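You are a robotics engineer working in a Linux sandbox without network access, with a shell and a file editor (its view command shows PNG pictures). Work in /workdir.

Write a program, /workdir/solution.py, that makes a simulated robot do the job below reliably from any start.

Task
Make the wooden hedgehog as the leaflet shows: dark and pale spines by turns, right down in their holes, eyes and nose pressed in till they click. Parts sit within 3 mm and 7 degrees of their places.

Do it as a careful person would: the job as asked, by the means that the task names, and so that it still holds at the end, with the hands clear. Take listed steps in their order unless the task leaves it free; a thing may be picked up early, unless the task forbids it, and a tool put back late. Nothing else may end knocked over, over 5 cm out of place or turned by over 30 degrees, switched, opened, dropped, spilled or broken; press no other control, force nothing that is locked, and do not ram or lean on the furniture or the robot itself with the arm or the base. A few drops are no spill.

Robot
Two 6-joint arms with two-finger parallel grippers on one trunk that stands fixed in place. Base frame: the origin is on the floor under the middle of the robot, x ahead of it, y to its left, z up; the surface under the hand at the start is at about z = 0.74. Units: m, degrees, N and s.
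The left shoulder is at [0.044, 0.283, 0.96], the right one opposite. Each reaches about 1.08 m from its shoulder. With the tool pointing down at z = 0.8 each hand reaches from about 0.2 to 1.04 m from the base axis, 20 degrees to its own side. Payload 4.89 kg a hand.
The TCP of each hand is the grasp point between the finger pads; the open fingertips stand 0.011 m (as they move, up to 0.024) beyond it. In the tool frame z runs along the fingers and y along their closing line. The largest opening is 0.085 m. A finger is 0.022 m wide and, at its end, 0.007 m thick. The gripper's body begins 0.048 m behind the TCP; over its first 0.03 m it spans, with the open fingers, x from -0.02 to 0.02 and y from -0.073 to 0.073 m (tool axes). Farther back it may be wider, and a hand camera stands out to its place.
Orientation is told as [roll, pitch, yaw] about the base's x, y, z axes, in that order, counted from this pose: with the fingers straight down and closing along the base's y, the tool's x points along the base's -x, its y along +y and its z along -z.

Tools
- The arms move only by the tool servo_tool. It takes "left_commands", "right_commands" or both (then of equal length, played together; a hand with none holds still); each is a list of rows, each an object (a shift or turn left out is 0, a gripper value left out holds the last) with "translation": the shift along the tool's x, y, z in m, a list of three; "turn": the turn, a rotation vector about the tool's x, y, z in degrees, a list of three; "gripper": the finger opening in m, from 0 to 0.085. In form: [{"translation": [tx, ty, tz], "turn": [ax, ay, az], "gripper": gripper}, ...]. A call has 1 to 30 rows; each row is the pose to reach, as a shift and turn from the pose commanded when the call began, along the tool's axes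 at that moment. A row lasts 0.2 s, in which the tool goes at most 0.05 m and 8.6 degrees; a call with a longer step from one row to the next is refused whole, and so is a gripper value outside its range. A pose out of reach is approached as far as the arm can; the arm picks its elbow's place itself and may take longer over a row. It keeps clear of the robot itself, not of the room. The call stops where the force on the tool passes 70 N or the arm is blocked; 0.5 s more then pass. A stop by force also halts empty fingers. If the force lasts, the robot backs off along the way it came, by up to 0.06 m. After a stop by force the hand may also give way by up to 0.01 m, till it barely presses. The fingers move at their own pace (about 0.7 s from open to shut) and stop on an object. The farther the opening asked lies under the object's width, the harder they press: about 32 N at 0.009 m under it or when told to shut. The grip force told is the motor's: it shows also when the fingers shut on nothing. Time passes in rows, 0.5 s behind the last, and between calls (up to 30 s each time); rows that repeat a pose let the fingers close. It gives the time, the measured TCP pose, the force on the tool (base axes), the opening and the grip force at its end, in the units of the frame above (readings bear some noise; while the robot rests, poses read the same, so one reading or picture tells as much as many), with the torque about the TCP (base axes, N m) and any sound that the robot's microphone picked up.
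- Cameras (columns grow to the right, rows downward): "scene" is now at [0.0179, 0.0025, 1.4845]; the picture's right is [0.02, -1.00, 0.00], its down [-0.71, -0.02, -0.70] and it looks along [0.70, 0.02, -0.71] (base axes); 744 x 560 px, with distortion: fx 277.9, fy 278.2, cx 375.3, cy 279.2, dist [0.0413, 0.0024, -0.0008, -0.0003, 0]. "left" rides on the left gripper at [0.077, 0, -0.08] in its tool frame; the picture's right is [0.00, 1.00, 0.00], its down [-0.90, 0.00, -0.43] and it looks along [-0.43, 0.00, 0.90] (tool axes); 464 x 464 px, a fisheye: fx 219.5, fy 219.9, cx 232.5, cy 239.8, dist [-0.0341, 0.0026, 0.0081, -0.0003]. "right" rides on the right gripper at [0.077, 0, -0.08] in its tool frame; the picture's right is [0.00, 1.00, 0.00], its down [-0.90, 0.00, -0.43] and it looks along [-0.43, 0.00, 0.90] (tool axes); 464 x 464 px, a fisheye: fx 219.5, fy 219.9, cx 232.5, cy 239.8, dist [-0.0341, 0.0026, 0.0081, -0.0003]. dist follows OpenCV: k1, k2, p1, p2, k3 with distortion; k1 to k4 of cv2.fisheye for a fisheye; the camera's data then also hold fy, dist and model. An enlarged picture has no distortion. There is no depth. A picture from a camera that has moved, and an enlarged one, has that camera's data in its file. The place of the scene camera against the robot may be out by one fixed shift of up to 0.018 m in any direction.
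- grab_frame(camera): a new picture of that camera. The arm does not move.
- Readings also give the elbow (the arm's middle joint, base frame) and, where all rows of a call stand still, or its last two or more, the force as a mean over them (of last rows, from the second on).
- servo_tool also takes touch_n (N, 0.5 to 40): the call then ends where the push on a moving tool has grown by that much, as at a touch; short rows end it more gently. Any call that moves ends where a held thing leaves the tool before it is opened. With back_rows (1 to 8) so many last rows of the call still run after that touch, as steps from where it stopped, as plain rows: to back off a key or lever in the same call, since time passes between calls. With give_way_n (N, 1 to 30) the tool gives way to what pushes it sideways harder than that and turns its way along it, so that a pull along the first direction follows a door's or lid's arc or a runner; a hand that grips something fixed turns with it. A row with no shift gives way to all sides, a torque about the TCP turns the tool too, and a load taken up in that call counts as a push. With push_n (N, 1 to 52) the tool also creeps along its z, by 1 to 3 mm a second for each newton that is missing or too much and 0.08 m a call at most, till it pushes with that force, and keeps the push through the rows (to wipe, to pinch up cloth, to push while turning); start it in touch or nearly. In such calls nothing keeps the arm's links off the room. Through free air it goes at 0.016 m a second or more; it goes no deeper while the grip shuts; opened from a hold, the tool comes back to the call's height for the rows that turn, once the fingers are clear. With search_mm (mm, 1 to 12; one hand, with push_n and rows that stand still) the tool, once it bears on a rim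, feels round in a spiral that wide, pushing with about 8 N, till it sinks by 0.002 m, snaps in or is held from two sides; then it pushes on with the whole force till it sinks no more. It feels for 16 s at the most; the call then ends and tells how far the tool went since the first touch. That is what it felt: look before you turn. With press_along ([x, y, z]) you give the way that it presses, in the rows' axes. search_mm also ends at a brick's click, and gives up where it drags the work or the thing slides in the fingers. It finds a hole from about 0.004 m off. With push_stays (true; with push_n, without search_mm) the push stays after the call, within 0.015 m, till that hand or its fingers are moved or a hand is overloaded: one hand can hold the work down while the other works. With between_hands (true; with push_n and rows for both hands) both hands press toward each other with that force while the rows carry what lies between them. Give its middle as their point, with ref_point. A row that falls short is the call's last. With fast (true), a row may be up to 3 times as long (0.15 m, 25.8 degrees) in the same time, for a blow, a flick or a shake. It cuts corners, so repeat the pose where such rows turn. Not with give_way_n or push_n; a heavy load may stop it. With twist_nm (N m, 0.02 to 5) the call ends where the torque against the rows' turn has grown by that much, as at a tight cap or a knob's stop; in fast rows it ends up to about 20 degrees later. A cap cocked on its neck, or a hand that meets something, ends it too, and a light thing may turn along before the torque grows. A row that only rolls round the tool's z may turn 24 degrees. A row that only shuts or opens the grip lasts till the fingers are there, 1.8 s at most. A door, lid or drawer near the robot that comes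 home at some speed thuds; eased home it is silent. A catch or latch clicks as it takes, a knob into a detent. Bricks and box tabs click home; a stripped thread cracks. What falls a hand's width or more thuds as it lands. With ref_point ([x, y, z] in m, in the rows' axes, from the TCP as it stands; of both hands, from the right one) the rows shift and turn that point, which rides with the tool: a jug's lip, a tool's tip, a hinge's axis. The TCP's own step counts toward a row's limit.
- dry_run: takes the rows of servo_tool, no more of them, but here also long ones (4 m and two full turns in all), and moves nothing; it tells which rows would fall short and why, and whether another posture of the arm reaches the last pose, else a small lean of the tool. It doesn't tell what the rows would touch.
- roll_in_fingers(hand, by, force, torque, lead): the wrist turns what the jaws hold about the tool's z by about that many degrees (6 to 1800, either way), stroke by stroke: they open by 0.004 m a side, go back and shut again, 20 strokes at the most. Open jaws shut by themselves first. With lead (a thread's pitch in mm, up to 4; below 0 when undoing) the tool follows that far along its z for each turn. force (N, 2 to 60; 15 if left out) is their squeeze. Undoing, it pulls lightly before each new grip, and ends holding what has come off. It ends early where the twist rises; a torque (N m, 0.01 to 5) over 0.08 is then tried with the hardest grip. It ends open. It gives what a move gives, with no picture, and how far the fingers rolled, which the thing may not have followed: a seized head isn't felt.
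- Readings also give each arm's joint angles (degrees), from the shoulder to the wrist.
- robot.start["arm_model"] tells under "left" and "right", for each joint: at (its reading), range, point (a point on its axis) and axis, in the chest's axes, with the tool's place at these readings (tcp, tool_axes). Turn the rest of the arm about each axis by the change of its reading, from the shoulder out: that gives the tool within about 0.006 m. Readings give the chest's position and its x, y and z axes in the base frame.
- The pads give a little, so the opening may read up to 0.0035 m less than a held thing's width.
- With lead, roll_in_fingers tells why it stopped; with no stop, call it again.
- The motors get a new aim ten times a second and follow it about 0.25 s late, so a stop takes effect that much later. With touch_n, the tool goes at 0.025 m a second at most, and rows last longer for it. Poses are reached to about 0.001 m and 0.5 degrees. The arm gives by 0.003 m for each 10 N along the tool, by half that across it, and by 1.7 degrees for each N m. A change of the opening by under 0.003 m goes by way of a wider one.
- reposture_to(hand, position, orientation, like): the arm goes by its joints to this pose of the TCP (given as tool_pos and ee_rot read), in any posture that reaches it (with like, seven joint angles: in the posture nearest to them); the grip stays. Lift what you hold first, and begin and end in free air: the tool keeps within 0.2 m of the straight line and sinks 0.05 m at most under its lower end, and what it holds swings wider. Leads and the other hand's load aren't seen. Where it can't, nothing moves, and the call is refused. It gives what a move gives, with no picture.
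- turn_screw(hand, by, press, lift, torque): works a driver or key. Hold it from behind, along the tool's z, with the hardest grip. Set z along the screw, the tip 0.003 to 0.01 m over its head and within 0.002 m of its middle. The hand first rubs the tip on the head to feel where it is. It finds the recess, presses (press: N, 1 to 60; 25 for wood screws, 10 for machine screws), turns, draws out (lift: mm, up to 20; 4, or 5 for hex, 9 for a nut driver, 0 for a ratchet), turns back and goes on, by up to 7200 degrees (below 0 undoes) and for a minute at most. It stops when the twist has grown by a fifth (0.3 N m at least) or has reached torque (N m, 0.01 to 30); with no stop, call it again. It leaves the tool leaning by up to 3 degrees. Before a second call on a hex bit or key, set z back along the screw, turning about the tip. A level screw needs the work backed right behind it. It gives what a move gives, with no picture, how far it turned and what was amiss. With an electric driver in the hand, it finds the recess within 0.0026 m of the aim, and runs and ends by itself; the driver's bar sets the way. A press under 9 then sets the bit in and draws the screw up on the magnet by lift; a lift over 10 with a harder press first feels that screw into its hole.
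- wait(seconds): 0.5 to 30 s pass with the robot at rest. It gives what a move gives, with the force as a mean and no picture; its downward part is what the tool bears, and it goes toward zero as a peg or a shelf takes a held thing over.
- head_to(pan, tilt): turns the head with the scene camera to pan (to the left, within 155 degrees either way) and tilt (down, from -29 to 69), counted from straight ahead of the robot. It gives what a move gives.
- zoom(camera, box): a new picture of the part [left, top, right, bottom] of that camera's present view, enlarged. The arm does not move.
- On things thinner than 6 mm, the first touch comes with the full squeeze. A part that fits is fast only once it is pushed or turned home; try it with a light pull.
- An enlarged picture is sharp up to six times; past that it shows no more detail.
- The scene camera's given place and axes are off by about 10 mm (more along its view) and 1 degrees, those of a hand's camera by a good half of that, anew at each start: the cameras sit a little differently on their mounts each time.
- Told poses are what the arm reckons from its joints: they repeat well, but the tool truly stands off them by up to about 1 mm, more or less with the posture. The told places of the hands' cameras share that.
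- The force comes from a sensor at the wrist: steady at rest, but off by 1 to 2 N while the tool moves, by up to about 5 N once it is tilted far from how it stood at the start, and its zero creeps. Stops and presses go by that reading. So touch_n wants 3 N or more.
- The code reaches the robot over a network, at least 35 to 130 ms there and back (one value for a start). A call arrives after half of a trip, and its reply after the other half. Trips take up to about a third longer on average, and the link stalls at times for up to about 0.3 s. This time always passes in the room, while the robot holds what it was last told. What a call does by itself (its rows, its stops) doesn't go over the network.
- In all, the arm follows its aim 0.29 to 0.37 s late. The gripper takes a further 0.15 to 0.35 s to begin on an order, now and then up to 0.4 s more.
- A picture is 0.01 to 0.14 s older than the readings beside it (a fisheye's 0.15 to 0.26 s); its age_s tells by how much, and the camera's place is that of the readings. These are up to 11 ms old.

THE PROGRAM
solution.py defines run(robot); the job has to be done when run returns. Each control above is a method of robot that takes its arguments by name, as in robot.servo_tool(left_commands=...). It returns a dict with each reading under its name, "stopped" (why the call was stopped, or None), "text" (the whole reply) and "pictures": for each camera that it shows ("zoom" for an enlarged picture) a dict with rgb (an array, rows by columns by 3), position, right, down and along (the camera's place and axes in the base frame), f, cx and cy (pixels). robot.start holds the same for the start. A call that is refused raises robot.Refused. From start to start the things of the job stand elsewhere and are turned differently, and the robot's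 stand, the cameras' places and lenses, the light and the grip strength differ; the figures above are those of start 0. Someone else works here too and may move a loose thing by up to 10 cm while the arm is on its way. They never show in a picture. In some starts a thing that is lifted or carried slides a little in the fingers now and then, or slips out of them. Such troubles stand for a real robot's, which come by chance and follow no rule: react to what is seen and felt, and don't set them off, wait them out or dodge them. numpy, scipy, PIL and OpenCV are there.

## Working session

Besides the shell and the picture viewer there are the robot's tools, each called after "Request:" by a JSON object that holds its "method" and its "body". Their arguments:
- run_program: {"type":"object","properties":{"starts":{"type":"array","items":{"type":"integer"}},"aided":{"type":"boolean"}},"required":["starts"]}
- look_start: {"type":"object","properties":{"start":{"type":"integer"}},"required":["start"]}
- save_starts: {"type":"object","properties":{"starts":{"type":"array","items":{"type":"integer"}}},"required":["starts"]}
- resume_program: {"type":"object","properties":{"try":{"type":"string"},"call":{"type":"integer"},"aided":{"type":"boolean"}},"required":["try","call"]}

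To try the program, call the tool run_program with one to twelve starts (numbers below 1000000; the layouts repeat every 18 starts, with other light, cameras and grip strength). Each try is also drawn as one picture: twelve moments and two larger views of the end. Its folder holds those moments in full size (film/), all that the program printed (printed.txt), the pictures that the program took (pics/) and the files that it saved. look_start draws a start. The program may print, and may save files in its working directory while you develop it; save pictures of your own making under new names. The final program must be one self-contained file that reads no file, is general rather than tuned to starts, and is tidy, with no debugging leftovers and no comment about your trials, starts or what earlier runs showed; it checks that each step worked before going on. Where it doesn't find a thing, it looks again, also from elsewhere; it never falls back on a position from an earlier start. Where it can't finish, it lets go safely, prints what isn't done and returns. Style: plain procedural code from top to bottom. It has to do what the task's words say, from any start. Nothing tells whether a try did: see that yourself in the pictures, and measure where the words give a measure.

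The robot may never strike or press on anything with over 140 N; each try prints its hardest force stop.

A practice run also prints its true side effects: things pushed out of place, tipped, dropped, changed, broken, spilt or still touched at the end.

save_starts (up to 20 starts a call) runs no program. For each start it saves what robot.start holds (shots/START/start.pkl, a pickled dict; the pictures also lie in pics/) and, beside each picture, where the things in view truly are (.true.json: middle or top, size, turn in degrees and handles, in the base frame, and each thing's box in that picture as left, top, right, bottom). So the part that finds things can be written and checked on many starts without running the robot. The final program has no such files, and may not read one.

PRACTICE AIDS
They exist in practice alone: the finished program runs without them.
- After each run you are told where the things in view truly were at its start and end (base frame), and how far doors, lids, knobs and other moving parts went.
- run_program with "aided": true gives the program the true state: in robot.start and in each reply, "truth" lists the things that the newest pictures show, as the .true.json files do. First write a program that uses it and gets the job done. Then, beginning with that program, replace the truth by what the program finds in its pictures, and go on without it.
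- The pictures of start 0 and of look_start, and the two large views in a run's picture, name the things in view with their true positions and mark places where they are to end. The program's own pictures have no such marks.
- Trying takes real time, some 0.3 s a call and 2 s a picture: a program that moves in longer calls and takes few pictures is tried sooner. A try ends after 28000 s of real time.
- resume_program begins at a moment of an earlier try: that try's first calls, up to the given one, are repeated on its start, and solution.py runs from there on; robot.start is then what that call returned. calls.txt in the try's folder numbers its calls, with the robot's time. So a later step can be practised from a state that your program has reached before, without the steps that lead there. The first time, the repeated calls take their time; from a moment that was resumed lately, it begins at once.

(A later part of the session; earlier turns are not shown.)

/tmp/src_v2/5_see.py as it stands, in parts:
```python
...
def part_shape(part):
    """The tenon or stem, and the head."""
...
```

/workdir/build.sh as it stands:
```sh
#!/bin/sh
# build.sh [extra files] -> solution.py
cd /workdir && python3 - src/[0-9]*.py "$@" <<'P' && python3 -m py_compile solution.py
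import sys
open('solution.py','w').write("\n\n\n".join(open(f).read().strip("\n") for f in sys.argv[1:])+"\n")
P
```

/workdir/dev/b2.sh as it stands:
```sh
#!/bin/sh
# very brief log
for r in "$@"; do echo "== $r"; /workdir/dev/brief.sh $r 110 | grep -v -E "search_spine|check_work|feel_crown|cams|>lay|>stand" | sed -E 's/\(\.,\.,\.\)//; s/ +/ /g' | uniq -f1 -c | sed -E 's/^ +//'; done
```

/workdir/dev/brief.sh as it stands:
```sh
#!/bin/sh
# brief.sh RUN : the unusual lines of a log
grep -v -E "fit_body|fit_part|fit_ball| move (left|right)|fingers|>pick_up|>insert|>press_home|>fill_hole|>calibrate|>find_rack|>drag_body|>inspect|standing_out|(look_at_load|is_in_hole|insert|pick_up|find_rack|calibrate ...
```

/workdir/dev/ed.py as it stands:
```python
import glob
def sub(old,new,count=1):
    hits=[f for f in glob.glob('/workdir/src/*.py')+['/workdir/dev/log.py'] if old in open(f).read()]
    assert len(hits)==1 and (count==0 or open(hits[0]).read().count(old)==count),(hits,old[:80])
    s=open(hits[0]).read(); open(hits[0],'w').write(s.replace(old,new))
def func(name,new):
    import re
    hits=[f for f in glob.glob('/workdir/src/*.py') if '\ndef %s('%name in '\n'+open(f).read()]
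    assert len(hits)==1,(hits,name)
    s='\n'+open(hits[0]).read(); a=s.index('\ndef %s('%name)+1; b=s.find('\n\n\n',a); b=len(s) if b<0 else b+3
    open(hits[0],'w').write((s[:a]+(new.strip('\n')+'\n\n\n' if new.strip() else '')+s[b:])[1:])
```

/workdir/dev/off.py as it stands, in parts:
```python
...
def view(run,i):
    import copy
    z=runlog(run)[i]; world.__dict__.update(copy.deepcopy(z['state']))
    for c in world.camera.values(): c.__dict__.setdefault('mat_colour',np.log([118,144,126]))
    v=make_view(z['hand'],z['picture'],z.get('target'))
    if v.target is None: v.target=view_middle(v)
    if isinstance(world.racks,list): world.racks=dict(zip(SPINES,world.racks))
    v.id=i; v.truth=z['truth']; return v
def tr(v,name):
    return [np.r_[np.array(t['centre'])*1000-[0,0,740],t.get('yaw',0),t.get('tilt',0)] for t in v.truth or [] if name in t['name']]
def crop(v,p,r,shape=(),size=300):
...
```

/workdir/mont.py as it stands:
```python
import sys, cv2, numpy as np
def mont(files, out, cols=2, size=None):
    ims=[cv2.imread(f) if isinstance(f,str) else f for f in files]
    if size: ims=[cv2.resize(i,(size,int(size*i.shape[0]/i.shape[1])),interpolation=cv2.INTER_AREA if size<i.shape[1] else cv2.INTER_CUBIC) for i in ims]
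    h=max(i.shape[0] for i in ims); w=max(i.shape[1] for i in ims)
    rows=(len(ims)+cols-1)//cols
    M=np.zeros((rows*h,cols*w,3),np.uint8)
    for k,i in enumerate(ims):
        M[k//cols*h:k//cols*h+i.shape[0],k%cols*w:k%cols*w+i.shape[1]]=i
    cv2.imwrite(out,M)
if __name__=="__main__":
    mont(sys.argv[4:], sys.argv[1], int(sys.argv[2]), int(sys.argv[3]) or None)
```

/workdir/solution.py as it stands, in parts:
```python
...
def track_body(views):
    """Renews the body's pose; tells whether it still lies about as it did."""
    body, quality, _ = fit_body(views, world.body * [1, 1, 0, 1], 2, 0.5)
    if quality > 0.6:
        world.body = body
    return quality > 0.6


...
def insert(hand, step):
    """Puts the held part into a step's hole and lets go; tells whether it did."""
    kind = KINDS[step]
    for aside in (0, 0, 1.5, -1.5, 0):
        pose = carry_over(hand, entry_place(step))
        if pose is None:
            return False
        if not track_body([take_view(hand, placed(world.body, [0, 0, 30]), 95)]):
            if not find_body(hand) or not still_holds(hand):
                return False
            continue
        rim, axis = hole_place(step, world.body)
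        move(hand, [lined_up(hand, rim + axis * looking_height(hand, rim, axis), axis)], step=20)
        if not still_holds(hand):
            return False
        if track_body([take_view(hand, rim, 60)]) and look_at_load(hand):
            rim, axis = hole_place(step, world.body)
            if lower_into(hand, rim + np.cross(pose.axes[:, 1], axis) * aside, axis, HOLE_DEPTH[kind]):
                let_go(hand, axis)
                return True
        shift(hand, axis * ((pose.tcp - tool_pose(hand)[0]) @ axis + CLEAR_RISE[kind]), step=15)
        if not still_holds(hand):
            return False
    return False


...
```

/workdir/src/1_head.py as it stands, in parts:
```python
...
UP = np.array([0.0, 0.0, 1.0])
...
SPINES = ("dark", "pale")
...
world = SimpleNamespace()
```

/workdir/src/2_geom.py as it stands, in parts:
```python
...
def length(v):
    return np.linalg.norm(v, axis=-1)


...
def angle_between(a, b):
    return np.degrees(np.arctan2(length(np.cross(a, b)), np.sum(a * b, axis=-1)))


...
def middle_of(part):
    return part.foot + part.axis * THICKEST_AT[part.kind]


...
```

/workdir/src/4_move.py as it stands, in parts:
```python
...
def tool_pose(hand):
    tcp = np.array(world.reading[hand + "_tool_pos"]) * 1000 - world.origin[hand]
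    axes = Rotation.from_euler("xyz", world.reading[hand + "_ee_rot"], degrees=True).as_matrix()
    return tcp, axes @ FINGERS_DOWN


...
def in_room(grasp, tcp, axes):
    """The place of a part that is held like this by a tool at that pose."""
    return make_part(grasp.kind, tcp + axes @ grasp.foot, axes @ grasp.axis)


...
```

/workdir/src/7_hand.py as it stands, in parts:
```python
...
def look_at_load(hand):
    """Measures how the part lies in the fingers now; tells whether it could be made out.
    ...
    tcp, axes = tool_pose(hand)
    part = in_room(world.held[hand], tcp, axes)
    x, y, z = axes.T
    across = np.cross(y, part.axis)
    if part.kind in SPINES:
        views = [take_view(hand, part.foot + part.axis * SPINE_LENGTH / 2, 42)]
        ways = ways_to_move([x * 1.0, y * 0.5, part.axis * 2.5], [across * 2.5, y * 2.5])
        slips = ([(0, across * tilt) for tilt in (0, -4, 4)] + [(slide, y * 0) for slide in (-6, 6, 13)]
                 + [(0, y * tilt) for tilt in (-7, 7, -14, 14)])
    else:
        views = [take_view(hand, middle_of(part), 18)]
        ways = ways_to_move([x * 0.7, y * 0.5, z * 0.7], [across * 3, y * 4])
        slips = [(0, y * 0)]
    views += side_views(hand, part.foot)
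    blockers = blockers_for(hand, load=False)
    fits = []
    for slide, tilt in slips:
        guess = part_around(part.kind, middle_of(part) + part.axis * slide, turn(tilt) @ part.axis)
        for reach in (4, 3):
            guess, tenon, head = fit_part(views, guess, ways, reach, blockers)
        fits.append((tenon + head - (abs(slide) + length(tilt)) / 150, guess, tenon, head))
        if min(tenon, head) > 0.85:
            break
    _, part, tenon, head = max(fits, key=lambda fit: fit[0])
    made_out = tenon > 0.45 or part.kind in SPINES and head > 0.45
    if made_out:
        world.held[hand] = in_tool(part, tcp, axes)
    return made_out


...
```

Request:
{"method": "run_program", "body": {"starts": [232,233,234,239,241,242], "aided": true}}

```text
start 232: the program ran to its end; ended at 957 s after 493 calls; force stops 0; side effects: none; picture: runs/031_start232/film.png
truly, at the start (base frame, m): hedgehog body middle [0.791, 0.066, 0.77], turned 13.0 degrees; walnut spine middle [0.79, 0.195, 0.782], turned -90.0 degrees; maple spine middle [0.79, -0.175, 0.782], turned -90.0 degrees; walnut spine middle [0.79, 0.155, 0.782], turned -90.0 degrees; maple spine middle [0.79, -0.215, 0.782], turned -90.0 degrees; walnut spine middle [0.832, 0.195, 0.782], turned -90.0 degrees; maple spine middle [0.832, -0.175, 0.782], turned -90.0 degrees; walnut spine middle [0.832, 0.155, 0.782], turned -90.0 degrees; maple spine middle [0.832, -0.215, 0.782], turned -90.0 degrees; walnut spine middle [0.874, 0.195, 0.782], turned -90.0 degrees; maple spine middle [0.874, -0.175, 0.782], turned -90.0 degrees; walnut spine middle [0.874, 0.155, 0.782], turned -90.0 degrees; maple spine middle [0.874, -0.215, 0.782], turned -90.0 degrees; glass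 eye middle [0.735, 0.257, 0.75], turned -175.0 degrees; glass eye middle [0.659, 0.126, 0.75], turned -159.0 degrees; glass nose middle [0.716, -0.128, 0.752], turned -175.0 degrees
truly, at the end (base frame, m): hedgehog body middle [0.731, 0.048, 0.77], turned -127.0 degrees; walnut spine middle [0.759, 0.036, 0.813], turned -91.0 degrees; maple spine middle [0.746, 0.01, 0.815], turned -18.0 degrees; walnut spine middle [0.712, 0.071, 0.813], turned -106.0 degrees; maple spine middle [0.736, 0.054, 0.819], turned -66.0 degrees; walnut spine middle [0.719, 0.03, 0.823], turned -5.0 degrees; maple spine middle [0.701, 0.007, 0.819], turned -75.0 degrees; walnut spine middle [0.728, -0.011, 0.812], turned -167.0 degrees; maple spine middle [0.691, 0.051, 0.815], turned -112.0 degrees; walnut spine middle [0.676, 0.028, 0.812], turned -40.0 degrees; maple spine middle [0.666, 0.004, 0.802], turned -141.0 degrees; walnut spine middle [0.686, -0.013, 0.807], turned -28.0 degrees; maple spine middle [0.709, -0.027, 0.802], turned -25.0 degrees; glass eye middle [0.764, 0.071, 0.777], turned 68.0 degrees; glass nose middle [0.772, 0.103, 0.769], turned 70.0 degrees; olive bowl middle [0.747, -0.384, 0.78], turned -98.0 degrees
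The hedgehog is built.
END filled 15 views 171 robot 957s real 1271s

start 233: the program ran to its end; ended at 1884 s after 932 calls; force stops 0; side effects: none; picture: runs/031_start233/film.png
truly, at the start (base frame, m): hedgehog body middle [0.802, -0.078, 0.77], turned -156.0 degrees; walnut spine middle [0.79, 0.145, 0.782], turned -90.0 degrees; maple spine middle [0.79, -0.225, 0.782], turned -90.0 degrees; walnut spine middle [0.79, 0.105, 0.782], turned -90.0 degrees; maple spine middle [0.79, -0.265, 0.782], turned -90.0 degrees; walnut spine middle [0.832, 0.145, 0.782], turned -90.0 degrees; maple spine middle [0.832, -0.225, 0.782], turned -90.0 degrees; walnut spine middle [0.832, 0.105, 0.782], turned -90.0 degrees; maple spine middle [0.832, -0.265, 0.782], turned -90.0 degrees; walnut spine middle [0.874, 0.145, 0.782], turned -90.0 degrees; maple spine middle [0.874, -0.225, 0.782], turned -90.0 degrees; walnut spine middle [0.874, 0.105, 0.782], turned -90.0 degrees; maple spine middle [0.874, -0.265, 0.782], turned -90.0 degrees; glass eye middle [0.667, 0.145, 0.75], turned 33.0 degrees; glass eye middle [0.706, 0.105, 0.745], turned 176.0 degrees; glass nose middle [0.712, -0.243, 0.752], turned 91.0 degrees
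truly, at the end (base frame, m): hedgehog body middle [0.733, -0.021, 0.77], turned 148.0 degrees; walnut spine middle [0.669, 0.02, 0.807], turned 45.0 degrees; maple spine middle [0.697, -0.038, 0.815], turned -103.0 degrees; walnut spine middle [0.724, -0.05, 0.813], turned -139.0 degrees; maple spine middle [0.741, -0.026, 0.819], turned -78.0 degrees; walnut spine middle [0.755, 0.0, 0.813], turned -19.0 degrees; maple spine middle [0.69, 0.007, 0.819], turned -130.0 degrees; walnut spine middle [0.709, 0.033, 0.812], turned 37.0 degrees; maple spine middle [0.733, 0.02, 0.815], turned -21.0 degrees; walnut spine middle [0.674, -0.022, 0.812], turned 123.0 degrees; maple spine middle [0.686, 0.041, 0.802], turned 4.0 degrees; walnut spine middle [0.715, -0.009, 0.823], turned 35.0 degrees; maple spine middle [0.657, -0.004, 0.802], turned -112.0 degrees; glass eye middle [0.772, -0.031, 0.777], turned 14.0 degrees; glass eye middle [0.759, -0.052, 0.777], turned -17.0 degrees; glass nose middle [0.791, -0.057, 0.769], turned 75.0 degrees
The hedgehog is built.
END filled 15 views 313 robot 1884s real 2481s

start 234: the program ran to its end; ended at 1373 s after 703 calls; force stops 0; side effects: wj spine5 on the floor; picture: runs/031_start234/film.png
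truly, at the start (base frame, m): hedgehog body middle [0.754, -0.083, 0.77], turned 164.0 degrees; walnut spine middle [0.74, 0.195, 0.782], turned -90.0 degrees; maple spine middle [0.74, -0.175, 0.782], turned -90.0 degrees; walnut spine middle [0.74, 0.155, 0.782], turned -90.0 degrees; maple spine middle [0.74, -0.215, 0.782], turned -90.0 degrees; walnut spine middle [0.782, 0.195, 0.782], turned -90.0 degrees; maple spine middle [0.782, -0.175, 0.782], turned -90.0 degrees; walnut spine middle [0.782, 0.155, 0.782], turned -90.0 degrees; maple spine middle [0.782, -0.215, 0.782], turned -90.0 degrees; walnut spine middle [0.824, 0.195, 0.782], turned -90.0 degrees; maple spine middle [0.824, -0.175, 0.782], turned -90.0 degrees; walnut spine middle [0.824, 0.155, 0.782], turned -90.0 degrees; maple spine middle [0.824, -0.215, 0.782], turned -90.0 degrees; glass nose middle [0.625, -0.123, 0.752], turned -25.0 degrees; bog oak bowl middle [0.692, -0.314, 0.78], turned -94.0 degrees; olive bowl middle [0.697, -0.384, 0.78], turned -98.0 degrees
truly, at the end (base frame, m): hedgehog body middle [0.702, -0.083, 0.77], turned 144.0 degrees; walnut spine middle [0.726, -0.064, 0.813], turned -85.0 degrees; maple spine middle [0.665, -0.098, 0.815], turned -97.0 degrees; walnut spine middle [0.691, -0.112, 0.813], turned -49.0 degrees; maple spine middle [0.709, -0.088, 0.819], turned -119.0 degrees; walnut spine middle [0.685, -0.07, 0.823], turned -76.0 degrees; maple spine middle [0.158, 0.187, 0.006], turned 38.0 degrees; walnut spine middle [0.644, -0.08, 0.812], turned -72.0 degrees; maple spine middle [0.705, -0.043, 0.815], turned 166.0 degrees; walnut spine middle [0.682, -0.028, 0.812], turned -124.0 degrees; maple spine middle [0.628, -0.062, 0.802],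 turned -94.0 degrees; walnut spine middle [0.641, -0.038, 0.807], turned -95.0 degrees; maple spine middle [0.661, -0.053, 0.819], turned -164.0 degrees; glass eye middle [0.726, -0.116, 0.777], turned 179.0 degrees; glass eye middle [0.741, -0.096, 0.777], turned -82.0 degrees; glass nose middle [0.758, -0.123, 0.769], turned -80.0 degrees
Not done: part 15 (pale) is not in its hole
END filled 14 views 261 robot 1373s real 1602s

start 239: the program ran to its end; ended at 1855 s after 924 calls; force stops 0; side effects: wj spine11 on the floor; picture: runs/031_start239/film.png
truly, at the start (base frame, m): hedgehog body middle [0.757, 0.055, 0.77], turned 88.0 degrees; walnut spine middle [0.79, 0.245, 0.782], turned -90.0 degrees; maple spine middle [0.79, -0.125, 0.782], turned -90.0 degrees; walnut spine middle [0.79, 0.205, 0.782], turned -90.0 degrees; maple spine middle [0.79, -0.165, 0.782], turned -90.0 degrees; walnut spine middle [0.832, 0.245, 0.782], turned -90.0 degrees; maple spine middle [0.832, -0.125, 0.782], turned -90.0 degrees; walnut spine middle [0.832, 0.205, 0.782], turned -90.0 degrees; maple spine middle [0.832, -0.165, 0.782], turned -90.0 degrees; walnut spine middle [0.874, 0.245, 0.782], turned -90.0 degrees; maple spine middle [0.874, -0.125, 0.782], turned -90.0 degrees; walnut spine middle [0.874, 0.205, 0.782], turned -90.0 degrees; maple spine middle [0.874, -0.165, 0.782], turned -90.0 degrees; glass eye middle [0.713, 0.305, 0.75], turned 170.0 degrees; glass eye middle [0.759, 0.304, 0.75], turned 160.0 degrees; glass nose middle [0.697, -0.127, 0.752], turned -97.0 degrees
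truly, at the end (base frame, m): hedgehog body middle [0.734, 0.021, 0.77], turned -162.0 degrees; walnut spine middle [0.75, -0.006, 0.813], turned -118.0 degrees; maple spine middle [0.724, -0.019, 0.815], turned 94.0 degrees; walnut spine middle [0.732, 0.051, 0.813], turned -118.0 degrees; maple spine middle [0.743, 0.023, 0.819], turned -116.0 degrees; walnut spine middle [0.713, 0.014, 0.823], turned -28.0 degrees; maple spine middle [0.685, 0.005, 0.819], turned -89.0 degrees; walnut spine middle [0.697, -0.025, 0.812], turned -17.0 degrees; maple spine middle [0.703, 0.047, 0.815], turned -148.0 degrees; walnut spine middle [0.677, 0.037, 0.812], turned -76.0 degrees; maple spine middle [0.672, -0.027, 0.802], turned -61.0 degrees; walnut spine middle [0.661, -0.003, 0.807], turned -58.0 degrees; maple spine middle [0.666, -0.328, 0.006], turned 165.0 degrees; glass eye middle [0.774, 0.02, 0.777], turned -1.0 degrees; glass eye middle [0.767, 0.044, 0.777], turned -43.0 degrees; glass nose middle [0.799, 0.041, 0.769], turned 81.0 degrees
Not done: part 15 (pale) is not in its hole
END filled 14 views 345 robot 1855s real 2266s

start 241: the program ran to its end; ended at 759 s after 429 calls; force stops 0; side effects: none; picture: runs/031_start241/film.png
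truly, at the start (base frame, m): hedgehog body middle [0.757, 0.012, 0.77], turned -160.0 degrees; walnut spine middle [0.79, 0.195, 0.782], turned -90.0 degrees; maple spine middle [0.79, -0.175, 0.782], turned -90.0 degrees; walnut spine middle [0.79, 0.155, 0.782], turned -90.0 degrees; maple spine middle [0.79, -0.215, 0.782], turned -90.0 degrees; walnut spine middle [0.832, 0.195, 0.782], turned -90.0 degrees; maple spine middle [0.832, -0.175, 0.782], turned -90.0 degrees; walnut spine middle [0.832, 0.155, 0.782], turned -90.0 degrees; maple spine middle [0.832, -0.215, 0.782], turned -90.0 degrees; walnut spine middle [0.874, 0.195, 0.782], turned -90.0 degrees; maple spine middle [0.874, -0.175, 0.782], turned -90.0 degrees; walnut spine middle [0.874, 0.155, 0.782], turned -90.0 degrees; maple spine middle [0.874, -0.215, 0.782], turned -90.0 degrees; glass eye middle [0.71, 0.198, 0.75], turned -21.0 degrees; glass eye middle [0.68, 0.25, 0.75], turned 128.0 degrees; glass nose middle [0.75, -0.14, 0.752], turned 157.0 degrees
truly, at the end (base frame, m): hedgehog body middle [0.754, -0.031, 0.77], turned 150.0 degrees; walnut spine middle [0.775, -0.009, 0.813], turned -143.0 degrees; maple spine middle [0.719, -0.05, 0.815], turned -104.0 degrees; walnut spine middle [0.746, -0.06, 0.813], turned -75.0 degrees; maple spine middle [0.762, -0.035, 0.819], turned -117.0 degrees; walnut spine middle [0.736, -0.02, 0.823], turned -71.0 degrees; maple spine middle [0.71, -0.005, 0.819], turned -131.0 degrees; walnut spine middle [0.696, -0.034, 0.812], turned -65.0 degrees; maple spine middle [0.753, 0.01, 0.815], turned -17.0 degrees; walnut spine middle [0.728, 0.022, 0.812], turned -91.0 degrees; maple spine middle [0.705, 0.029, 0.802], turned 3.0 degrees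; walnut spine middle [0.689, 0.007, 0.807], turned -105.0 degrees; maple spine middle [0.678, -0.017, 0.802], turned -112.0 degrees; glass eye middle [0.794, -0.039, 0.777], turned 169.0 degrees; glass eye middle [0.781, -0.061, 0.777], turned 81.0 degrees; glass nose middle [0.814, -0.065, 0.769], turned 42.0 degrees
The hedgehog is built.
END filled 15 views 154 robot 759s real 940s

start 242: the program ran to its end; ended at 3011 s after 1393 calls; force stops 0; side effects: wj spine6 on the floor; wj eye0 on the floor; picture: runs/031_start242/film.png
truly, at the start (base frame, m): hedgehog body middle [0.835, -0.015, 0.77], turned -84.0 degrees; walnut spine middle [0.79, 0.195, 0.782], turned -90.0 degrees; maple spine middle [0.79, -0.175, 0.782], turned -90.0 degrees; walnut spine middle [0.79, 0.155, 0.782], turned -90.0 degrees; maple spine middle [0.79, -0.215, 0.782], turned -90.0 degrees; walnut spine middle [0.832, 0.195, 0.782], turned -90.0 degrees; maple spine middle [0.832, -0.175, 0.782], turned -90.0 degrees; walnut spine middle [0.832, 0.155, 0.782], turned -90.0 degrees; maple spine middle [0.832, -0.215, 0.782], turned -90.0 degrees; walnut spine middle [0.874, 0.195, 0.782], turned -90.0 degrees; maple spine middle [0.874, -0.175, 0.782], turned -90.0 degrees; walnut spine middle [0.874, 0.155, 0.782], turned -90.0 degrees; maple spine middle [0.874, -0.215, 0.782], turned -90.0 degrees; glass eye middle [0.748, 0.274, 0.744], turned -8.0 degrees; glass eye middle [0.676, 0.226, 0.75], turned 23.0 degrees; glass nose middle [0.665, -0.134, 0.752], turned -143.0 degrees
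truly, at the end (base frame, m): hedgehog body middle [0.74, -0.013, 0.77], turned 154.0 degrees; walnut spine middle [0.76, 0.011, 0.813], turned -161.0 degrees; maple spine middle [0.706, -0.034, 0.815], turned -93.0 degrees; walnut spine middle [0.734, -0.042, 0.813], turned -32.0 degrees; maple spine middle [0.748, -0.016, 0.819], turned -121.0 degrees; walnut spine middle [0.721, -0.003, 0.823], turned -65.0 degrees; maple spine middle [0.694, 0.01, 0.819], turned -127.0 degrees; walnut spine middle [0.085, -0.3, 0.006], turned 93.0 degrees; maple spine middle [0.736, 0.028, 0.815], turned -11.0 degrees; walnut spine middle [0.71, 0.038, 0.812], turned -133.0 degrees; maple spine middle [0.686, 0.043, 0.802], turned -127.0 degrees; walnut spine middle [0.681, -0.021, 0.812], turned 136.0 degrees; maple spine middle [0.662, -0.005, 0.802], turned -126.0 degrees; glass eye middle [0.769, -0.041, 0.777], turned 169.0 degrees; glass nose middle [0.802, -0.042, 0.769], turned 41.0 degrees; olive bowl middle [0.747, -0.384, 0.78], turned -98.0 degrees
Not done: part 2 (eye) is not in its hole; part 13 (dark) is not in its hole
END filled 13 views 530 robot 3011s real 3475s
```

```bash
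cd /workdir && for r in 232 233 234 239 241 242; do echo "$r drops $(grep -c INJECTED runs/031_start$r/log.txt) short $(grep -c 'fell short' runs/031_start$r/log.txt) draw_out $(grep -c draw_out runs/031_start$r/log.txt)"; done; dev/b2.sh 031_start234 031_start239 031_start242 | grep -v -E "reach_bottom|plan_drag" | cut -c1-100 | sed -E 's/^1 +//' | paste -sd'|' | sed 's/==/\n==/g' | sed -E 's/inspect_(spine|bead) -> //g; s/\.[0-9]//g'
```

```text
232 drops 3 short 0 draw_out 0
233 drops 8 short 0 draw_out 0
234 drops 4 short 0 draw_out 0
239 drops 7 short 0 draw_out 1
241 drops 1 short 0 draw_out 1
242 drops 9 short 0 draw_out 1

== 031_start234|89 nose[625 -123 17][0 0]|100 eye[608 201 14][0 0]|104 eye[654 235 14][0 0]|452 INJECTED DROP|452 insert -> False|593 None|626 INJECTED DROP|626 insert -> False|638 pale[790 -207 24][-45 44]|664 INJECTED DROP|664 lay_down -> False|686 pale[695 -2 6][-35 54]|718 lay_down -> True|728 pale[643 -271 6][-45 44]|744 INJECTED DROP|744 pick_up -> False|758 pale[644 -271 6][-44 45]|858 insert -> False|883 dark[693 74 6][-71 18]|911 find_slot right [740 196 18] -> [740 194 18]|922 stand_up -> True|3  986 fill_hole -> False|1134 None|3 1158 fill_hole -> False|1312 None|3 1342 fill_hole -> False|
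== 031_start239|88 nose[698 -127 17][0 0]|99 eye[758 304 14][0 0]|104 eye[713 305 14][0 0]|5  148 look_at_load left -> False|167 insert -> False|172 look_at_load left -> False|177 stand_up -> True|188 pick_up -> False|197 eye[829 -37 6][-23 63]|219 lay_down -> True|231 eye[710 -60 6][-47 40]|251 INJECTED DROP|251 stand_up -> False|260 eye[788 -37 6][62 -24]|282 lay_down -> True|299 eye[688 139 6][0 77]|654 INJECTED DROP|654 insert -> False|678 pale[745 -44 6][-84 5]|707 lay_down -> True|717 pale[709 139 6][-44 45]|746 INJECTED DROP|746 insert -> False|798 pale[760 214 24][-5 85]|820 lay_down -> True|830 pale[790 123 6][-44 45]|854 INJECTED DROP|859 insert -> False|900 pale[664 178 6][43 46]|1084 insert -> False|1095 pale[685 -95 6][-29 -60]|1119 INJECTED DROP|1119 stand_up -> False|1129 pale[846 -158 24][71 -18]|1154 INJECTED DROP|1154 lay_down -> False|2 1194 None|1310 INJECTED DROP|1322 draw_out right [-0 -0 0] [-0 -0 0] -> True|3 1339 fill_hole -> False|2 1510 None|3 1584 fill_hole -> False|1800 None|3 1830 fill_hole -> False|
== 031_start242|91 nose[664 -135 17][0 0]|103 eye[676 226 14][0 0]|108 eye[748 270 6][-4 -77]|125 INJECTED DROP|125 pick_up -> False|15  135 None|282 eye[938 100 6][-11 73]|320 fill_hole -> False|16  337 None|2  567 fill_hole -> False|975 INJECTED DROP|975 pick_up -> False|988 dark[789 207 24][58 -31]|1004 INJECTED DROP|1004 lay_down -> False|1019 dark[718 60 6][67 22]|1040 INJECTED DROP|1040 pick_up -> False|1062 dark[714 63 6][76 -13]|1098 lay_down -> True|1111 dark[710 -111 6][-45 -44]|1146 find_slot left [791 195 18] -> [789 195 18]|1158 stand_up -> True|1174 INJECTED DROP|1174 insert -> False|1195 dark[728 -126 6][-44 -46]|1325 draw_out right [-0 -0 1] [-0 0 -0] -> True|1418 INJECTED DROP|1418 insert -> False|1430 dark[889 141 24][13 -76]|1453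 lay_down -> True|1471 dark[708 -110 6][-42 -47]|1497 INJECTED DROP|1501 insert -> False|1524 dark[778 -66 6][84 5]|1550 lay_down -> True|1560 dark[710 -110 6][-45 -44]|1597 find_slot left [791 195 18] -> [789 195 18]|1609 stand_up -> True|1623 INJECTED DROP|1623 insert -> False|1635 dark[786 177 24][-29 60]|1661 INJECTED DROP|1661 lay_down -> False|1756 None|3 1830 fill_hole -> False|26 1925 None|6 2224 fill_hole -> False|30 2458 None|3 2772 fill_hole -> False|2978 None|3 2978 fill_hole -> False
```

```bash
cd /workdir && s(){ echo "== $1"; awk -v a=$2 -v b=$3 '$1>=a && $1<=b' runs/031_start$1/log.txt | grep -v fit_body | cut -c1-185 | head -$4; }; s 234 845 858 12; s 239 128 153 22; s 239 1070 1084 12; s 242 1312 1326 14; grep -B9 draw_out runs/031_start241/log.txt | cut -c1-170
```

```text
== 234
 848    fit_part (v164) (dark[823.0 155.9 32.0][0.1 -0.0],0.17,0.95) by [-0.9 0.1 0.0] ERR [-1.0 0.9 0.2] tilt 0/0
 852    move left [823.1 155.8 53.4] R[-0.1 -0.2 -20.1] off [0.1 -0.1 -0.1] 0.25 F [0.4 0.5 0.6] w 22.40  
 853    fingers 0 -> 11.60 F [0.5 0.4 1.1] 40.60 
 856   pick_up -> True
 856   >insert left 12
 858    move left [611.3 -10.0 150.2] R[-0.2 -27.1 -35.8] off [5.0 4.1 0.2] 0.66 F [-0.5 -0.2 -0.2] w 0.00 stopped in row 10 (left hand): the held thing left the tool; heard: thud
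 858   insert -> False
== 239
 129   fingers 0 -> 0.00 F [0.3 -0.3 -0.1] 17.80 
 133   move left [743.3 17.0 70.4] R[0.1 -0.1 -24.8] off [0.3 -0.2 3.6] 0.25 F [-1.5 1.1 8.6] w 0.00  heard: snap
 135  press_home -> True
 135  >fill_hole 1
 135   >pick_up left eye[758.5 304.6 14.0][0.0 0.0] -> eye[768.2 16.6 45.5][0.0 0.0] geye[6.0 0.0 21.0][0.0 0.0] R[0.0 0.0 -10.0] m29.0
 139    fit_ball (v29) (eye[758.5 304.5 14.0][0.0 0.0],0.81) by [-0.1 -0.1 0.0] ERR [-0.5 0.5 0.0] tilt 0/0
 141    move left [764.4 303.4 35.5] R[0.0 0.1 -9.9] off [0.0 -0.0 0.5] 0.14 F [0.4 0.2 0.1] w 22.10  
 142    fingers 0 -> 11.30 F [0.6 0.0 0.4] 21.80 
 144   pick_up -> True
 144   >insert left 1
 148     fit_part (v32,v34) (eye[767.9 16.1 69.2][4.7 -0.6],0.35,0.68) by [-1.1 -0.2 1.6] ERR [0.6 1.1 -0.8] tilt 5/19
 148     fit_part (v32,v34) (eye[767.7 16.3 69.6][5.5 1.5],0.43,0.74) by [-0.3 -0.3 0.4] ERR [0.4 1.2 -0.4] tilt 6/19
 148    look_at_load left -> False
 153     fit_part (v37,v39) (eye[767.9 15.8 69.4][4.4 -3.8],0.38,0.71) by [-1.2 0.7 1.6] ERR [0.6 1.1 -0.5] tilt 6/19
 153     fit_part (v37,v39) (eye[767.9 16.0 69.6][4.6 -3.5],0.34,0.73) by [-0.1 0.1 0.2] ERR [0.6 1.2 -0.4] tilt 6/19
 153    look_at_load left -> False
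== 239
1074    fit_part (v213) (pale[875.4 -165.7 32.0][0.4 -0.0],0.13,0.95) by [-0.8 -0.2 0.0] ERR [1.5 -0.7 0.2] tilt 0/0
1078    move right [871.5 -168.5 53.9] R[-0.1 -0.3 34.9] off [0.2 0.0 0.4] 0.33 F [-0.2 -0.6 -0.6] w 22.30  
1079    fingers 0 -> 12.00 F [-0.4 0.1 -0.2] 21.80 
1081   pick_up -> True
1081   >insert right 13
1084    move right [642.2 -64.9 141.9] R[-8.7 -29.5 63.0] off [3.7 -0.9 1.1] 0.45 F [-1.0 -0.9 -0.3] w 0.00 stopped in row 11 (right hand): the held thing left the tool 
1084   insert -> False
== 242
1314    move right [696.2 -37.7 96.9] R[9.3 -12.5 11.6] off [-0.3 -0.5 3.0] 0.23 F [-1.3 -1.6 5.9] w 11.50  
1318    move right [696.8 -38.2 96.2] R[9.5 -12.3 11.7] off [-0.5 -0.4 2.3] 0.29 F [-3.1 0.0 4.5] w 11.50  
1325    draw_out right [-0.1 -0.2 1.0] [-0.8 0.2 -0.1] -> True
 679   >insert right 14
 688    fit_body (v142) -> ([753.2 -31.8 0.2 149.4],0.97) [754.0 -31.0 30.0 150.0 0.0]
 690    fit_body (v143) -> ([753.5 -31.2 0.4 149.6],0.96) [754.0 -31.0 30.0 150.0 0.0]
 690     fit_part (v144) (pale[697.7 37.6 83.0][-14.6 25.9],0.88,0.95) by [-1.5 0.3 0.3] ERR [-0.9 0.0 0.9] tilt 30/30
 690     fit_part (v144) (pale[697.6 37.5 83.1][-14.6 25.9],0.88,0.96) by [-0.0 0.0 0.0] ERR [-0.9 0.0 0.9] tilt 30/30
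 690    look_at_load right -> True
 693    move right [698.3 42.6 81.5] R[-9.2 29.0 104.3] off [-0.6 1.5 3.0] 0.13 F [-1.6 3.3 5.5] w 11.60  
 697    move right [697.9 44.0 81.4] R[-9.2 29.0 104.3] off [-0.8 2.0 3.3] 0.12 F [-1.8 3.6 6.9] w 11.60  
 700    move right [698.5 44.7 81.4] R[-9.1 29.1 104.3] off [-1.1 2.3 3.3] 0.17 F [-3.3 3.1 6.8] w 11.60  
 708    draw_out right [-0.3 0.4 0.9] [0.1 0.3 0.4] -> True
```

```bash
cd /workdir && cat > /tmp/e.py <<'E'
exec(open('/workdir/dev/ed.py').read())
sub('''        slips = [(0, y * 0)]
''','''        slips = [(0, y * tilt) for tilt in (0, -12, 12, -24, 24, -36, 36)] + [(0, across * tilt) for tilt in (-12, 12)]
''')
sub('if min(tenon, head) > 0.85:','if min(tenon, head) > (0.85 if part.kind in SPINES else 0.6):')
E
python3 /tmp/e.py && cat > /tmp/i5.py <<'E'
exec(open('/workdir/dev/off.py').read())
import re
_fp=fit_part
def fit_part(*a,**k):
    r=_fp(*a,**k); R.append(r); return r
ims=[]
for run in sys.argv[1:]:
    L=open('/workdir/runs/%s/log.txt'%run).read().split('\n')
    for k,l in enumerate(L):
        if 'look_at_load' in l and re.search(r'\((eye|nose)\[',L[k-1]):
            ids=[int(x) for x in re.findall(r'v(\d+)',L[k-1].split(')')[0])]
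            V=[view(run,i) for i in range(ids[-1],ids[0]-1,-1)][::-1]; h=V[0].hand; it=iter(V)
            take_view=lambda *a: next(it)
            R=[]; ok=look_at_load(h); p=in_room(world.held[h],*tool_pose(h))
            T=min(tr(V[0],p.kind),key=lambda t:length(t[:3]-p.foot))
            b=max(R[1::2],key=lambda r:r[1]+r[2])
            print(run,ids,ok,len(R)//2,'%.2f %.2f'%b[1:],'tilt %.0f/%.0f'%(angle_between(p.axis,UP),T[4]),p.foot+p.axis*(10 if p.kind=='eye' else 12.5)-T[:3])
            if len(R)>2 and len(ims)<8: ims+=[crop(v,middle_of(p)-p.axis*4,16,part_shape(p),200) for v in (V[0],V[-1])]
if ims: cv2.imwrite('/tmp/m.png',np.hstack(ims))
E
python3 /tmp/i5.py 031_start239 031_start233 031_start242 031_start241
```

```text
031_start239 [24, 26] True 1 0.90 0.78 tilt 1/1 [-0.54  0.42  0.16]
031_start239 [32, 34] True 8 0.86 0.76 tilt 20/19 [-0.52  0.75 -0.04]
031_start239 [37, 39] True 2 0.61 0.60 tilt 19/19 [ 1.31 -1.21 -1.05]
031_start239 [42, 44] True 8 0.85 0.71 tilt 21/19 [-0.38  0.21  0.45]
031_start239 [47, 49] True 8 0.88 0.63 tilt 17/19 [-1.07  0.81  0.19]
031_start239 [52, 54] True 8 0.89 0.66 tilt 20/19 [-0.66  0.72  0.13]
031_start239 [55, 57] True 8 0.85 0.71 tilt 18/19 [-0.4   0.21  0.01]
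031_start239 [81, 83] True 1 0.94 0.87 tilt 3/2 [-0.12 -0.98  1.01]
031_start239 [89, 91] True 4 0.62 0.79 tilt 3/1 [ 1.52  0.68 -0.65]
031_start233 [27, 29] True 1 0.85 0.74 tilt 3/1 [ 0.75 -1.09 -0.46]
031_start233 [33, 35] True 1 0.91 0.75 tilt 0/0 [-0.07 -0.93 -0.07]
031_start233 [41, 43] True 1 0.88 0.74 tilt 4/4 [ 0.07 -0.79  0.18]
031_start233 [49, 51] True 9 0.79 0.65 tilt 12/12 [-0.65 -0.17  0.48]
031_start233 [54, 56] True 9 0.80 0.63 tilt 12/12 [-0.99 -1.23  0.3 ]
031_start233 [59, 61] True 9 0.75 0.63 tilt 12/12 [-1.43 -1.18  0.48]
031_start233 [64, 66] True 9 0.75 0.65 tilt 12/12 [-1.16 -1.08  0.37]
031_start233 [69, 71] True 9 0.79 0.67 tilt 12/12 [-1.05 -1.17  0.13]
031_start233 [82, 84] True 1 0.93 0.83 tilt 1/3 [-0.44  0.47  0.16]
031_start233 [88, 90] True 1 0.80 0.78 tilt 1/1 [ 0.26 -1.41 -0.35]
031_start242 [67, 69] True 1 0.94 0.79 tilt 0/1 [ 0.27  0.6  -0.13]
031_start242 [122, 124] True 1 0.88 0.86 tilt 3/1 [ 0.23  0.34 -0.58]
031_start241 [24, 26] True 1 0.90 0.78 tilt 3/2 [ 1.26 -0.01 -0.39]
031_start241 [32, 34] True 1 0.93 0.70 tilt 1/1 [0.84 0.08 0.36]
031_start241 [40, 42] True 1 0.83 0.82 tilt 1/1 [-1.21 -0.08  0.28]
```

View /tmp/m.png

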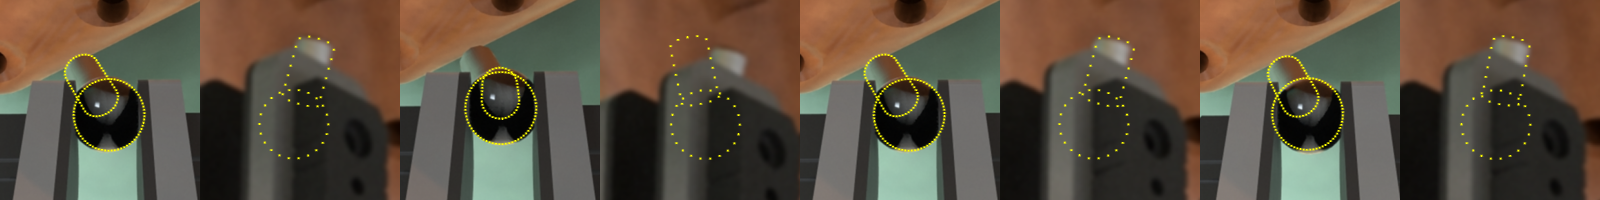

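```bash
cd /workdir && cat > /tmp/e.py <<'E'
exec(open('/workdir/dev/ed.py').read())
sub('''        slips = [(0, y * tilt) for tilt in (0, -12, 12, -24, 24, -36, 36)] + [(0, across * tilt) for tilt in (-12, 12)]
''','''        slips = [(0, y * 0)] + [(0, way * tilt) for tilt in (-12, 12, -24, 24) for way in (across, y)]
''')
sub('if min(tenon, head) > (0.85 if part.kind in SPINES else 0.6):','if tenon > 0.85 and (head > 0.85 or part.kind not in SPINES):')
E
python3 /tmp/e.py && python3 /tmp/i5.py $(cd runs; ls -d 03[01]_* 029_*) > /tmp/o.txt; wc -l /tmp/o.txt; grep -v "True 1 " /tmp/o.txt; awk '$1>=175 && $1<=260' runs/031_start233/log.txt | grep -v -E "fit_body|fit_part" | cut -c1-170 | head -30
```

```text
66 /tmp/o.txt
029_start216 [30, 32] True 9 0.81 0.72 tilt 5/3 [1.48 0.71 0.29]
029_start216 [38, 40] True 5 0.87 0.88 tilt 2/1 [-0.22 -0.2  -0.02]
029_start218 [24, 26] True 9 0.62 0.89 tilt 2/1 [-0.17 -0.73 -0.01]
029_start223 [40, 42] True 9 0.73 0.79 tilt 1/0 [ 0.68  0.23 -0.18]
029_start230 [32, 34] True 9 0.82 0.81 tilt 2/1 [-1.15 -0.64 -0.07]
029_start230 [40, 42] True 9 0.85 0.70 tilt 13/0 [1.62 0.3  0.74]
030_start229 [27, 29] True 9 0.74 0.82 tilt 2/2 [-0.01 -0.75 -0.13]
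030_start229 [49, 51] True 9 0.82 0.69 tilt 2/2 [-0.83  1.28  0.14]
030_start231 [29, 31] True 9 0.83 0.91 tilt 2/1 [ 0.48 -0.82 -0.7 ]
030_start231 [56, 58] True 3 0.86 0.55 tilt 2/0 [-1.22  0.28  0.22]
030_start233 [49, 51] True 9 0.75 0.64 tilt 2/2 [-0.7  -0.9  -0.07]
031_start233 [27, 29] True 5 0.85 0.76 tilt 3/1 [ 0.75 -1.09 -0.46]
031_start233 [49, 51] True 9 0.79 0.65 tilt 12/12 [-0.65 -0.17  0.48]
031_start233 [54, 56] True 9 0.80 0.63 tilt 12/12 [-0.99 -1.23  0.3 ]
031_start233 [59, 61] True 9 0.75 0.63 tilt 12/12 [-1.43 -1.18  0.48]
031_start233 [64, 66] True 9 0.75 0.65 tilt 12/12 [-1.16 -1.08  0.37]
031_start233 [69, 71] True 9 0.79 0.67 tilt 12/12 [-1.05 -1.17  0.13]
031_start233 [88, 90] True 9 0.80 0.78 tilt 1/1 [ 0.26 -1.41 -0.35]
031_start234 [40, 42] True 9 0.82 0.85 tilt 1/0 [ 1.17 -0.82  0.56]
031_start239 [32, 34] True 2 0.86 0.76 tilt 20/19 [-0.52  0.75 -0.04]
031_start239 [37, 39] True 2 0.89 0.70 tilt 21/19 [-0.49  0.52  0.17]
031_start239 [42, 44] True 9 0.85 0.71 tilt 21/19 [-0.38  0.21  0.45]
031_start239 [47, 49] True 2 0.88 0.63 tilt 17/19 [-1.07  0.81  0.19]
031_start239 [52, 54] True 2 0.89 0.66 tilt 20/19 [-0.66  0.72  0.13]
031_start239 [55, 57] True 2 0.85 0.71 tilt 18/19 [-0.4   0.21  0.01]
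031_start239 [89, 91] True 9 0.62 0.79 tilt 3/1 [ 1.52  0.68 -0.65]
031_start241 [40, 42] True 4 0.86 0.81 tilt 1/1 [-1.21 -0.08  0.28]
 175   pick_up -> True
 175   >insert right 0
 179    look_at_load right -> True
 182    move right [847.9 -74.2 66.1] R[0.2 -0.2 -4.9] off [-0.3 0.2 0.2] 0.25 F [0.2 0.0 0.9] w 11.20  
 183    fingers 16.50 -> 16.70 F [0.5 0.5 1.0] 0.10 
 184   insert -> True
 184     fit_ball (v36) (eye[842.3 -75.4 42.4][0.0 0.0],0.92) by [0.1 -0.3 1.0] ERR [-0.7 -1.4 -0.6] tilt 0/0
 184    standing_out (v36) 0 -> 0.96
 184   is_in_hole right 0 -> True
 184  fill_hole -> True
 184  >press_home 0
 190   fingers 0 -> 0.00 F [0.3 0.2 -0.3] 21.60 
 193   move right [842.9 -74.6 70.0] R[0.1 -0.1 79.7] off [0.5 0.1 3.2] 0.33 F [-1.4 -0.1 6.6] w 0.00  heard: snap
 195  press_home -> True
 195  >fill_hole 1
 195   >pick_up right eye[667.4 145.9 14.0][0.0 0.0] -> eye[832.4 -51.7 45.5][0.0 0.0] geye[6.0 0.0 21.0][0.0 0.0] R[0.0 0.0 20.0] m28.4
 203    fit_ball (v38) (eye[666.8 143.8 14.0][0.0 0.0],0.91) by [-0.6 -2.2 0.0] ERR [-0.2 -1.2 0.0] tilt 0/0
 205    move right [673.1 145.8 35.2] R[0.1 0.2 19.9] off [0.6 -0.0 0.2] 0.25 F [-0.4 -0.1 0.1] w 22.00  
 206    fingers 0 -> 11.20 F [0.0 0.0 1.0] 27.00 
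 208   pick_up -> True
 208   >insert right 1
 217    look_at_load right -> True
 220    move right [834.7 -45.5 66.3] R[-4.0 0.0 55.0] off [0.2 -0.0 0.2] 0.23 F [-0.1 0.2 0.5] w 11.20  
 221    fingers 16.50 -> 16.70 F [0.1 0.3 0.5] 0.00 
 222   insert -> True
 222     fit_ball (v44) (eye[832.0 -51.7 41.9][0.0 0.0],0.83) by [0.1 0.0 0.2] ERR [0.0 -0.7 -1.1] tilt 0/0
 222    standing_out (v44) 1 -> 0.15
 222   is_in_hole right 1 -> True
 222  fill_hole -> True
 222  >press_home 1
```

```bash
cd /workdir && awk '$1>=235 && $1<=400' runs/031_start233/log.txt | grep -v -E "fit_body" | cut -c1-175 | awk '!/fit_part/ || (n++%2==1)' | head -32; python3 /tmp/i5.py 029_start230 | tail -2
```

```text
 237    fit_ball (v46) (nose[711.7 -244.2 17.0][0.0 0.0],0.95) by [0.9 0.9 0.0] ERR [-0.3 -1.2 0.5] tilt 0/0
 239    move right [705.7 -244.2 37.8] R[0.0 -0.1 0.1] off [0.0 -0.0 -0.1] 0.14 F [0.1 -0.5 0.7] w 26.00  
 240    fingers 0 -> 16.10 F [0.2 -0.2 0.5] 27.00 
 242   pick_up -> True
 242   >insert right 2
 248     fit_part (v49,v51) (nose[863.8 -51.4 62.2][5.5 -3.1],0.24,0.69) by [0.6 1.5 0.6] ERR [-1.7 0.8 0.7] tilt 6/12
 248    look_at_load right -> False
 252     fit_part (v54,v56) (nose[862.5 -53.1 58.9][5.3 -1.4],0.25,0.69) by [-0.1 -0.3 -0.6] ERR [-2.9 -2.0 -2.6] tilt 5/12
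 252    look_at_load right -> False
 256     fit_part (v59,v61) (nose[862.8 -52.1 61.3][7.0 -1.2],0.25,0.60) by [-0.3 -0.3 0.1] ERR [-2.8 -1.0 -0.2] tilt 7/12
 256    look_at_load right -> False
 260     fit_part (v64,v66) (nose[863.2 -51.5 61.9][6.5 -1.1],0.31,0.64) by [-1.4 0.7 0.3] ERR [-2.3 -0.4 0.4] tilt 7/12
 260    look_at_load right -> False
 264     fit_part (v69,v71) (nose[863.4 -51.3 62.0][5.9 -1.4],0.26,0.65) by [-0.2 0.2 0.4] ERR [-2.1 -0.2 0.5] tilt 6/12
 264    look_at_load right -> False
 266   insert -> False
 266   >stand_up right nose[728.8 20.1 17.0][0.0 0.0]
 271    INJECTED DROP
 271    move right [776.5 -5.7 103.1] R[0.2 -0.2 -33.7] off [53.3 -23.7 30.2] 53.70 F [0.3 -0.5 0.3] w 0.00 the held thing left the tool 
 271   stand_up -> False
 274   find_body right -> True
 276   >inspect_bead left nose [760.8 54.1 10.0]
 288    fit_ball (v74,v75) (nose[761.7 56.0 7.5][0.0 0.0],0.95) by [-0.0 -0.2 0.1] ERR [-1.3 5.0 -3.0] tilt 0/76
 288   inspect_bead -> nose[761.7 56.1 8.0][-23.6 60.7]
 288   >pick_up left nose[761.7 56.1 8.0][-23.6 60.7] -> nose[708.8 0.1 12.0][0.0 73.6] gnose[0.0 0.0 19.4][75.0 0.0] R[0.0 1.4 -65.4] m31.1
 298    fit_ball (v76) (nose[761.4 56.2 8.0][-23.6 60.7],0.97) by [-0.4 0.1 0.0] ERR [0.2 1.3 0.7] tilt 74/76
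 300    move left [761.4 55.4 27.6] R[0.0 1.4 -65.3] off [-0.2 -0.3 0.2] 0.09 F [-0.1 -0.6 -0.1] w 25.50  
 301    fingers 0 -> 15.60 F [0.1 -0.4 0.0] 27.00 
 303   pick_up -> True
 303   >lay_down left [708.8 -0.4 31.4] R[0.0 1.4 -90.0]
 308    move left [708.9 -0.4 27.4] R[0.0 1.4 -90.0] off [0.1 0.0 0.5] 0.01 F [-0.9 -0.4 0.2] w 15.60 stopped in row 8 (left hand): the force on the tool changed  
 309    fingers 20.50 -> 20.00 F [-0.9 -0.6 0.1] 0.00 
029_start230 [32, 34] True 9 0.82 0.81 tilt 2/1 [-1.15 -0.64 -0.07]
029_start230 [40, 42] True 9 0.85 0.70 tilt 13/0 [1.62 0.3  0.74]
```

View /tmp/m.png

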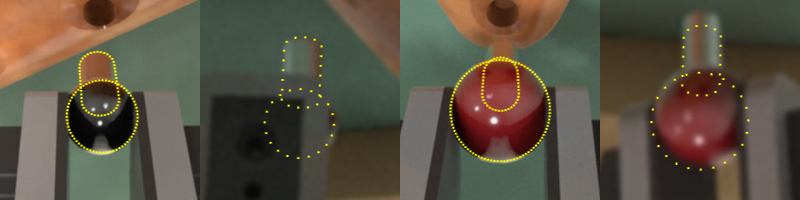

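```bash
cd /workdir && cat > /tmp/e.py <<'E'
exec(open('/workdir/dev/ed.py').read())
sub('''                 + [(0, y * tilt) for tilt in (-7, 7, -14, 14)])
''','''                 + [(0, y * tilt) for tilt in (-7, 7, -14, 14)])
        doubt = 1 / 150
''')
sub('''for tilt in (-12, 12, -24, 24) for way in (across, y)]
''','''for tilt in (-12, 12, -24, 24) for way in (across, y)]
        doubt = 1 / 50
''')
sub('(abs(slide) + length(tilt)) / 150','(abs(slide) + length(tilt)) * doubt')
E
python3 /tmp/e.py && python3 /tmp/i5.py $(cd runs; ls -d 03[01]_* 029_* 02[4678]_*) > /tmp/o.txt 2>&1; wc -l /tmp/o.txt; awk '{for(i=1;i<=NF;i++) if($i=="tilt"){split($(i+1),a,"/"); if(a[1]>5||a[2]>5) print}} /False|Error/{print}' /tmp/o.txt
```

```text
45 /tmp/o.txt
FileNotFoundError: [Errno 2] No such file or directory: '/workdir/runs/026_start216/log.txt'
```

```bash
cd /workdir && python3 /tmp/i5.py $(cd runs; ls 03[01]_*/log.txt 029_*/log.txt | cut -d/ -f1) > /tmp/o.txt 2>&1; wc -l /tmp/o.txt; awk '{for(i=1;i<=NF;i++) if($i=="tilt"){split($(i+1),a,"/"); if(a[1]>5||a[2]>5) print}} /False|Error/{print}' /tmp/o.txt
```

```text
66 /tmp/o.txt
030_start232 [32, 34] True 1 0.93 0.76 tilt 6/5 [ 0.33 -0.11 -0.74]
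031_start233 [49, 51] True 9 0.79 0.65 tilt 12/12 [-0.65 -0.17  0.48]
031_start233 [54, 56] True 9 0.80 0.63 tilt 12/12 [-0.99 -1.23  0.3 ]
031_start233 [59, 61] True 9 0.75 0.63 tilt 12/12 [-1.43 -1.18  0.48]
031_start233 [64, 66] True 9 0.75 0.65 tilt 12/12 [-1.16 -1.08  0.37]
031_start233 [69, 71] True 9 0.79 0.67 tilt 12/12 [-1.05 -1.17  0.13]
031_start239 [32, 34] True 2 0.86 0.76 tilt 20/19 [-0.52  0.75 -0.04]
031_start239 [37, 39] True 2 0.89 0.70 tilt 21/19 [-0.49  0.52  0.17]
031_start239 [42, 44] True 9 0.85 0.71 tilt 21/19 [-0.38  0.21  0.45]
031_start239 [47, 49] True 2 0.88 0.63 tilt 17/19 [-1.07  0.81  0.19]
031_start239 [52, 54] True 2 0.89 0.66 tilt 20/19 [-0.66  0.72  0.13]
031_start239 [55, 57] True 2 0.85 0.71 tilt 18/19 [-0.4   0.21  0.01]
```

```bash
cd /workdir && cat > /tmp/e.py <<'E'
exec(open('/workdir/dev/ed.py').read())
sub('''        if track_body([take_view(hand, rim, 60)]) and look_at_load(hand):
''','''        planned = world.held[hand]
        seen = track_body([take_view(hand, rim, 60)]) and look_at_load(hand)
        if seen and angle_between(world.held[hand].axis, planned.axis) < 9:
''')
sub('''    """Puts the held part into a step's hole and lets go; tells whether it did."""
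''','''    """Puts the held part into a step's hole and lets go; tells whether it did.

    The hand's pose is chosen anew after a miss, or where the part has turned far in the fingers."""
''')
E
python3 /tmp/e.py && ./build.sh && python3 dev/lint.py && grep -n -i -E "DEV|pickle|open\(|trial|debug" solution.py | head; awk 'length>120' solution.py | wc -l; cp solution.py /tmp/final_v2.py; rm -rf /tmp/src_v2; cp -r src /tmp/src_v2
```

```text
no doc begin
no doc run
Counter({'body': 46, 'held': 26, 'filled': 15, 'parts': 13, 'racks': 12, 'origin': 11, 'reading': 8, 'camera': 8, 'not_home': 8, 'last_seen': 7, 'clicks': 6, 'robot': 5, 'aim': 5, 'setbacks': 4, 'calibrated': 4, 'given_up': 4, 'mat_from': 3, 'mat_to': 3, 'clutter': 3, 'foreign': 3, 'chance': 2})
2086 lines
0
```

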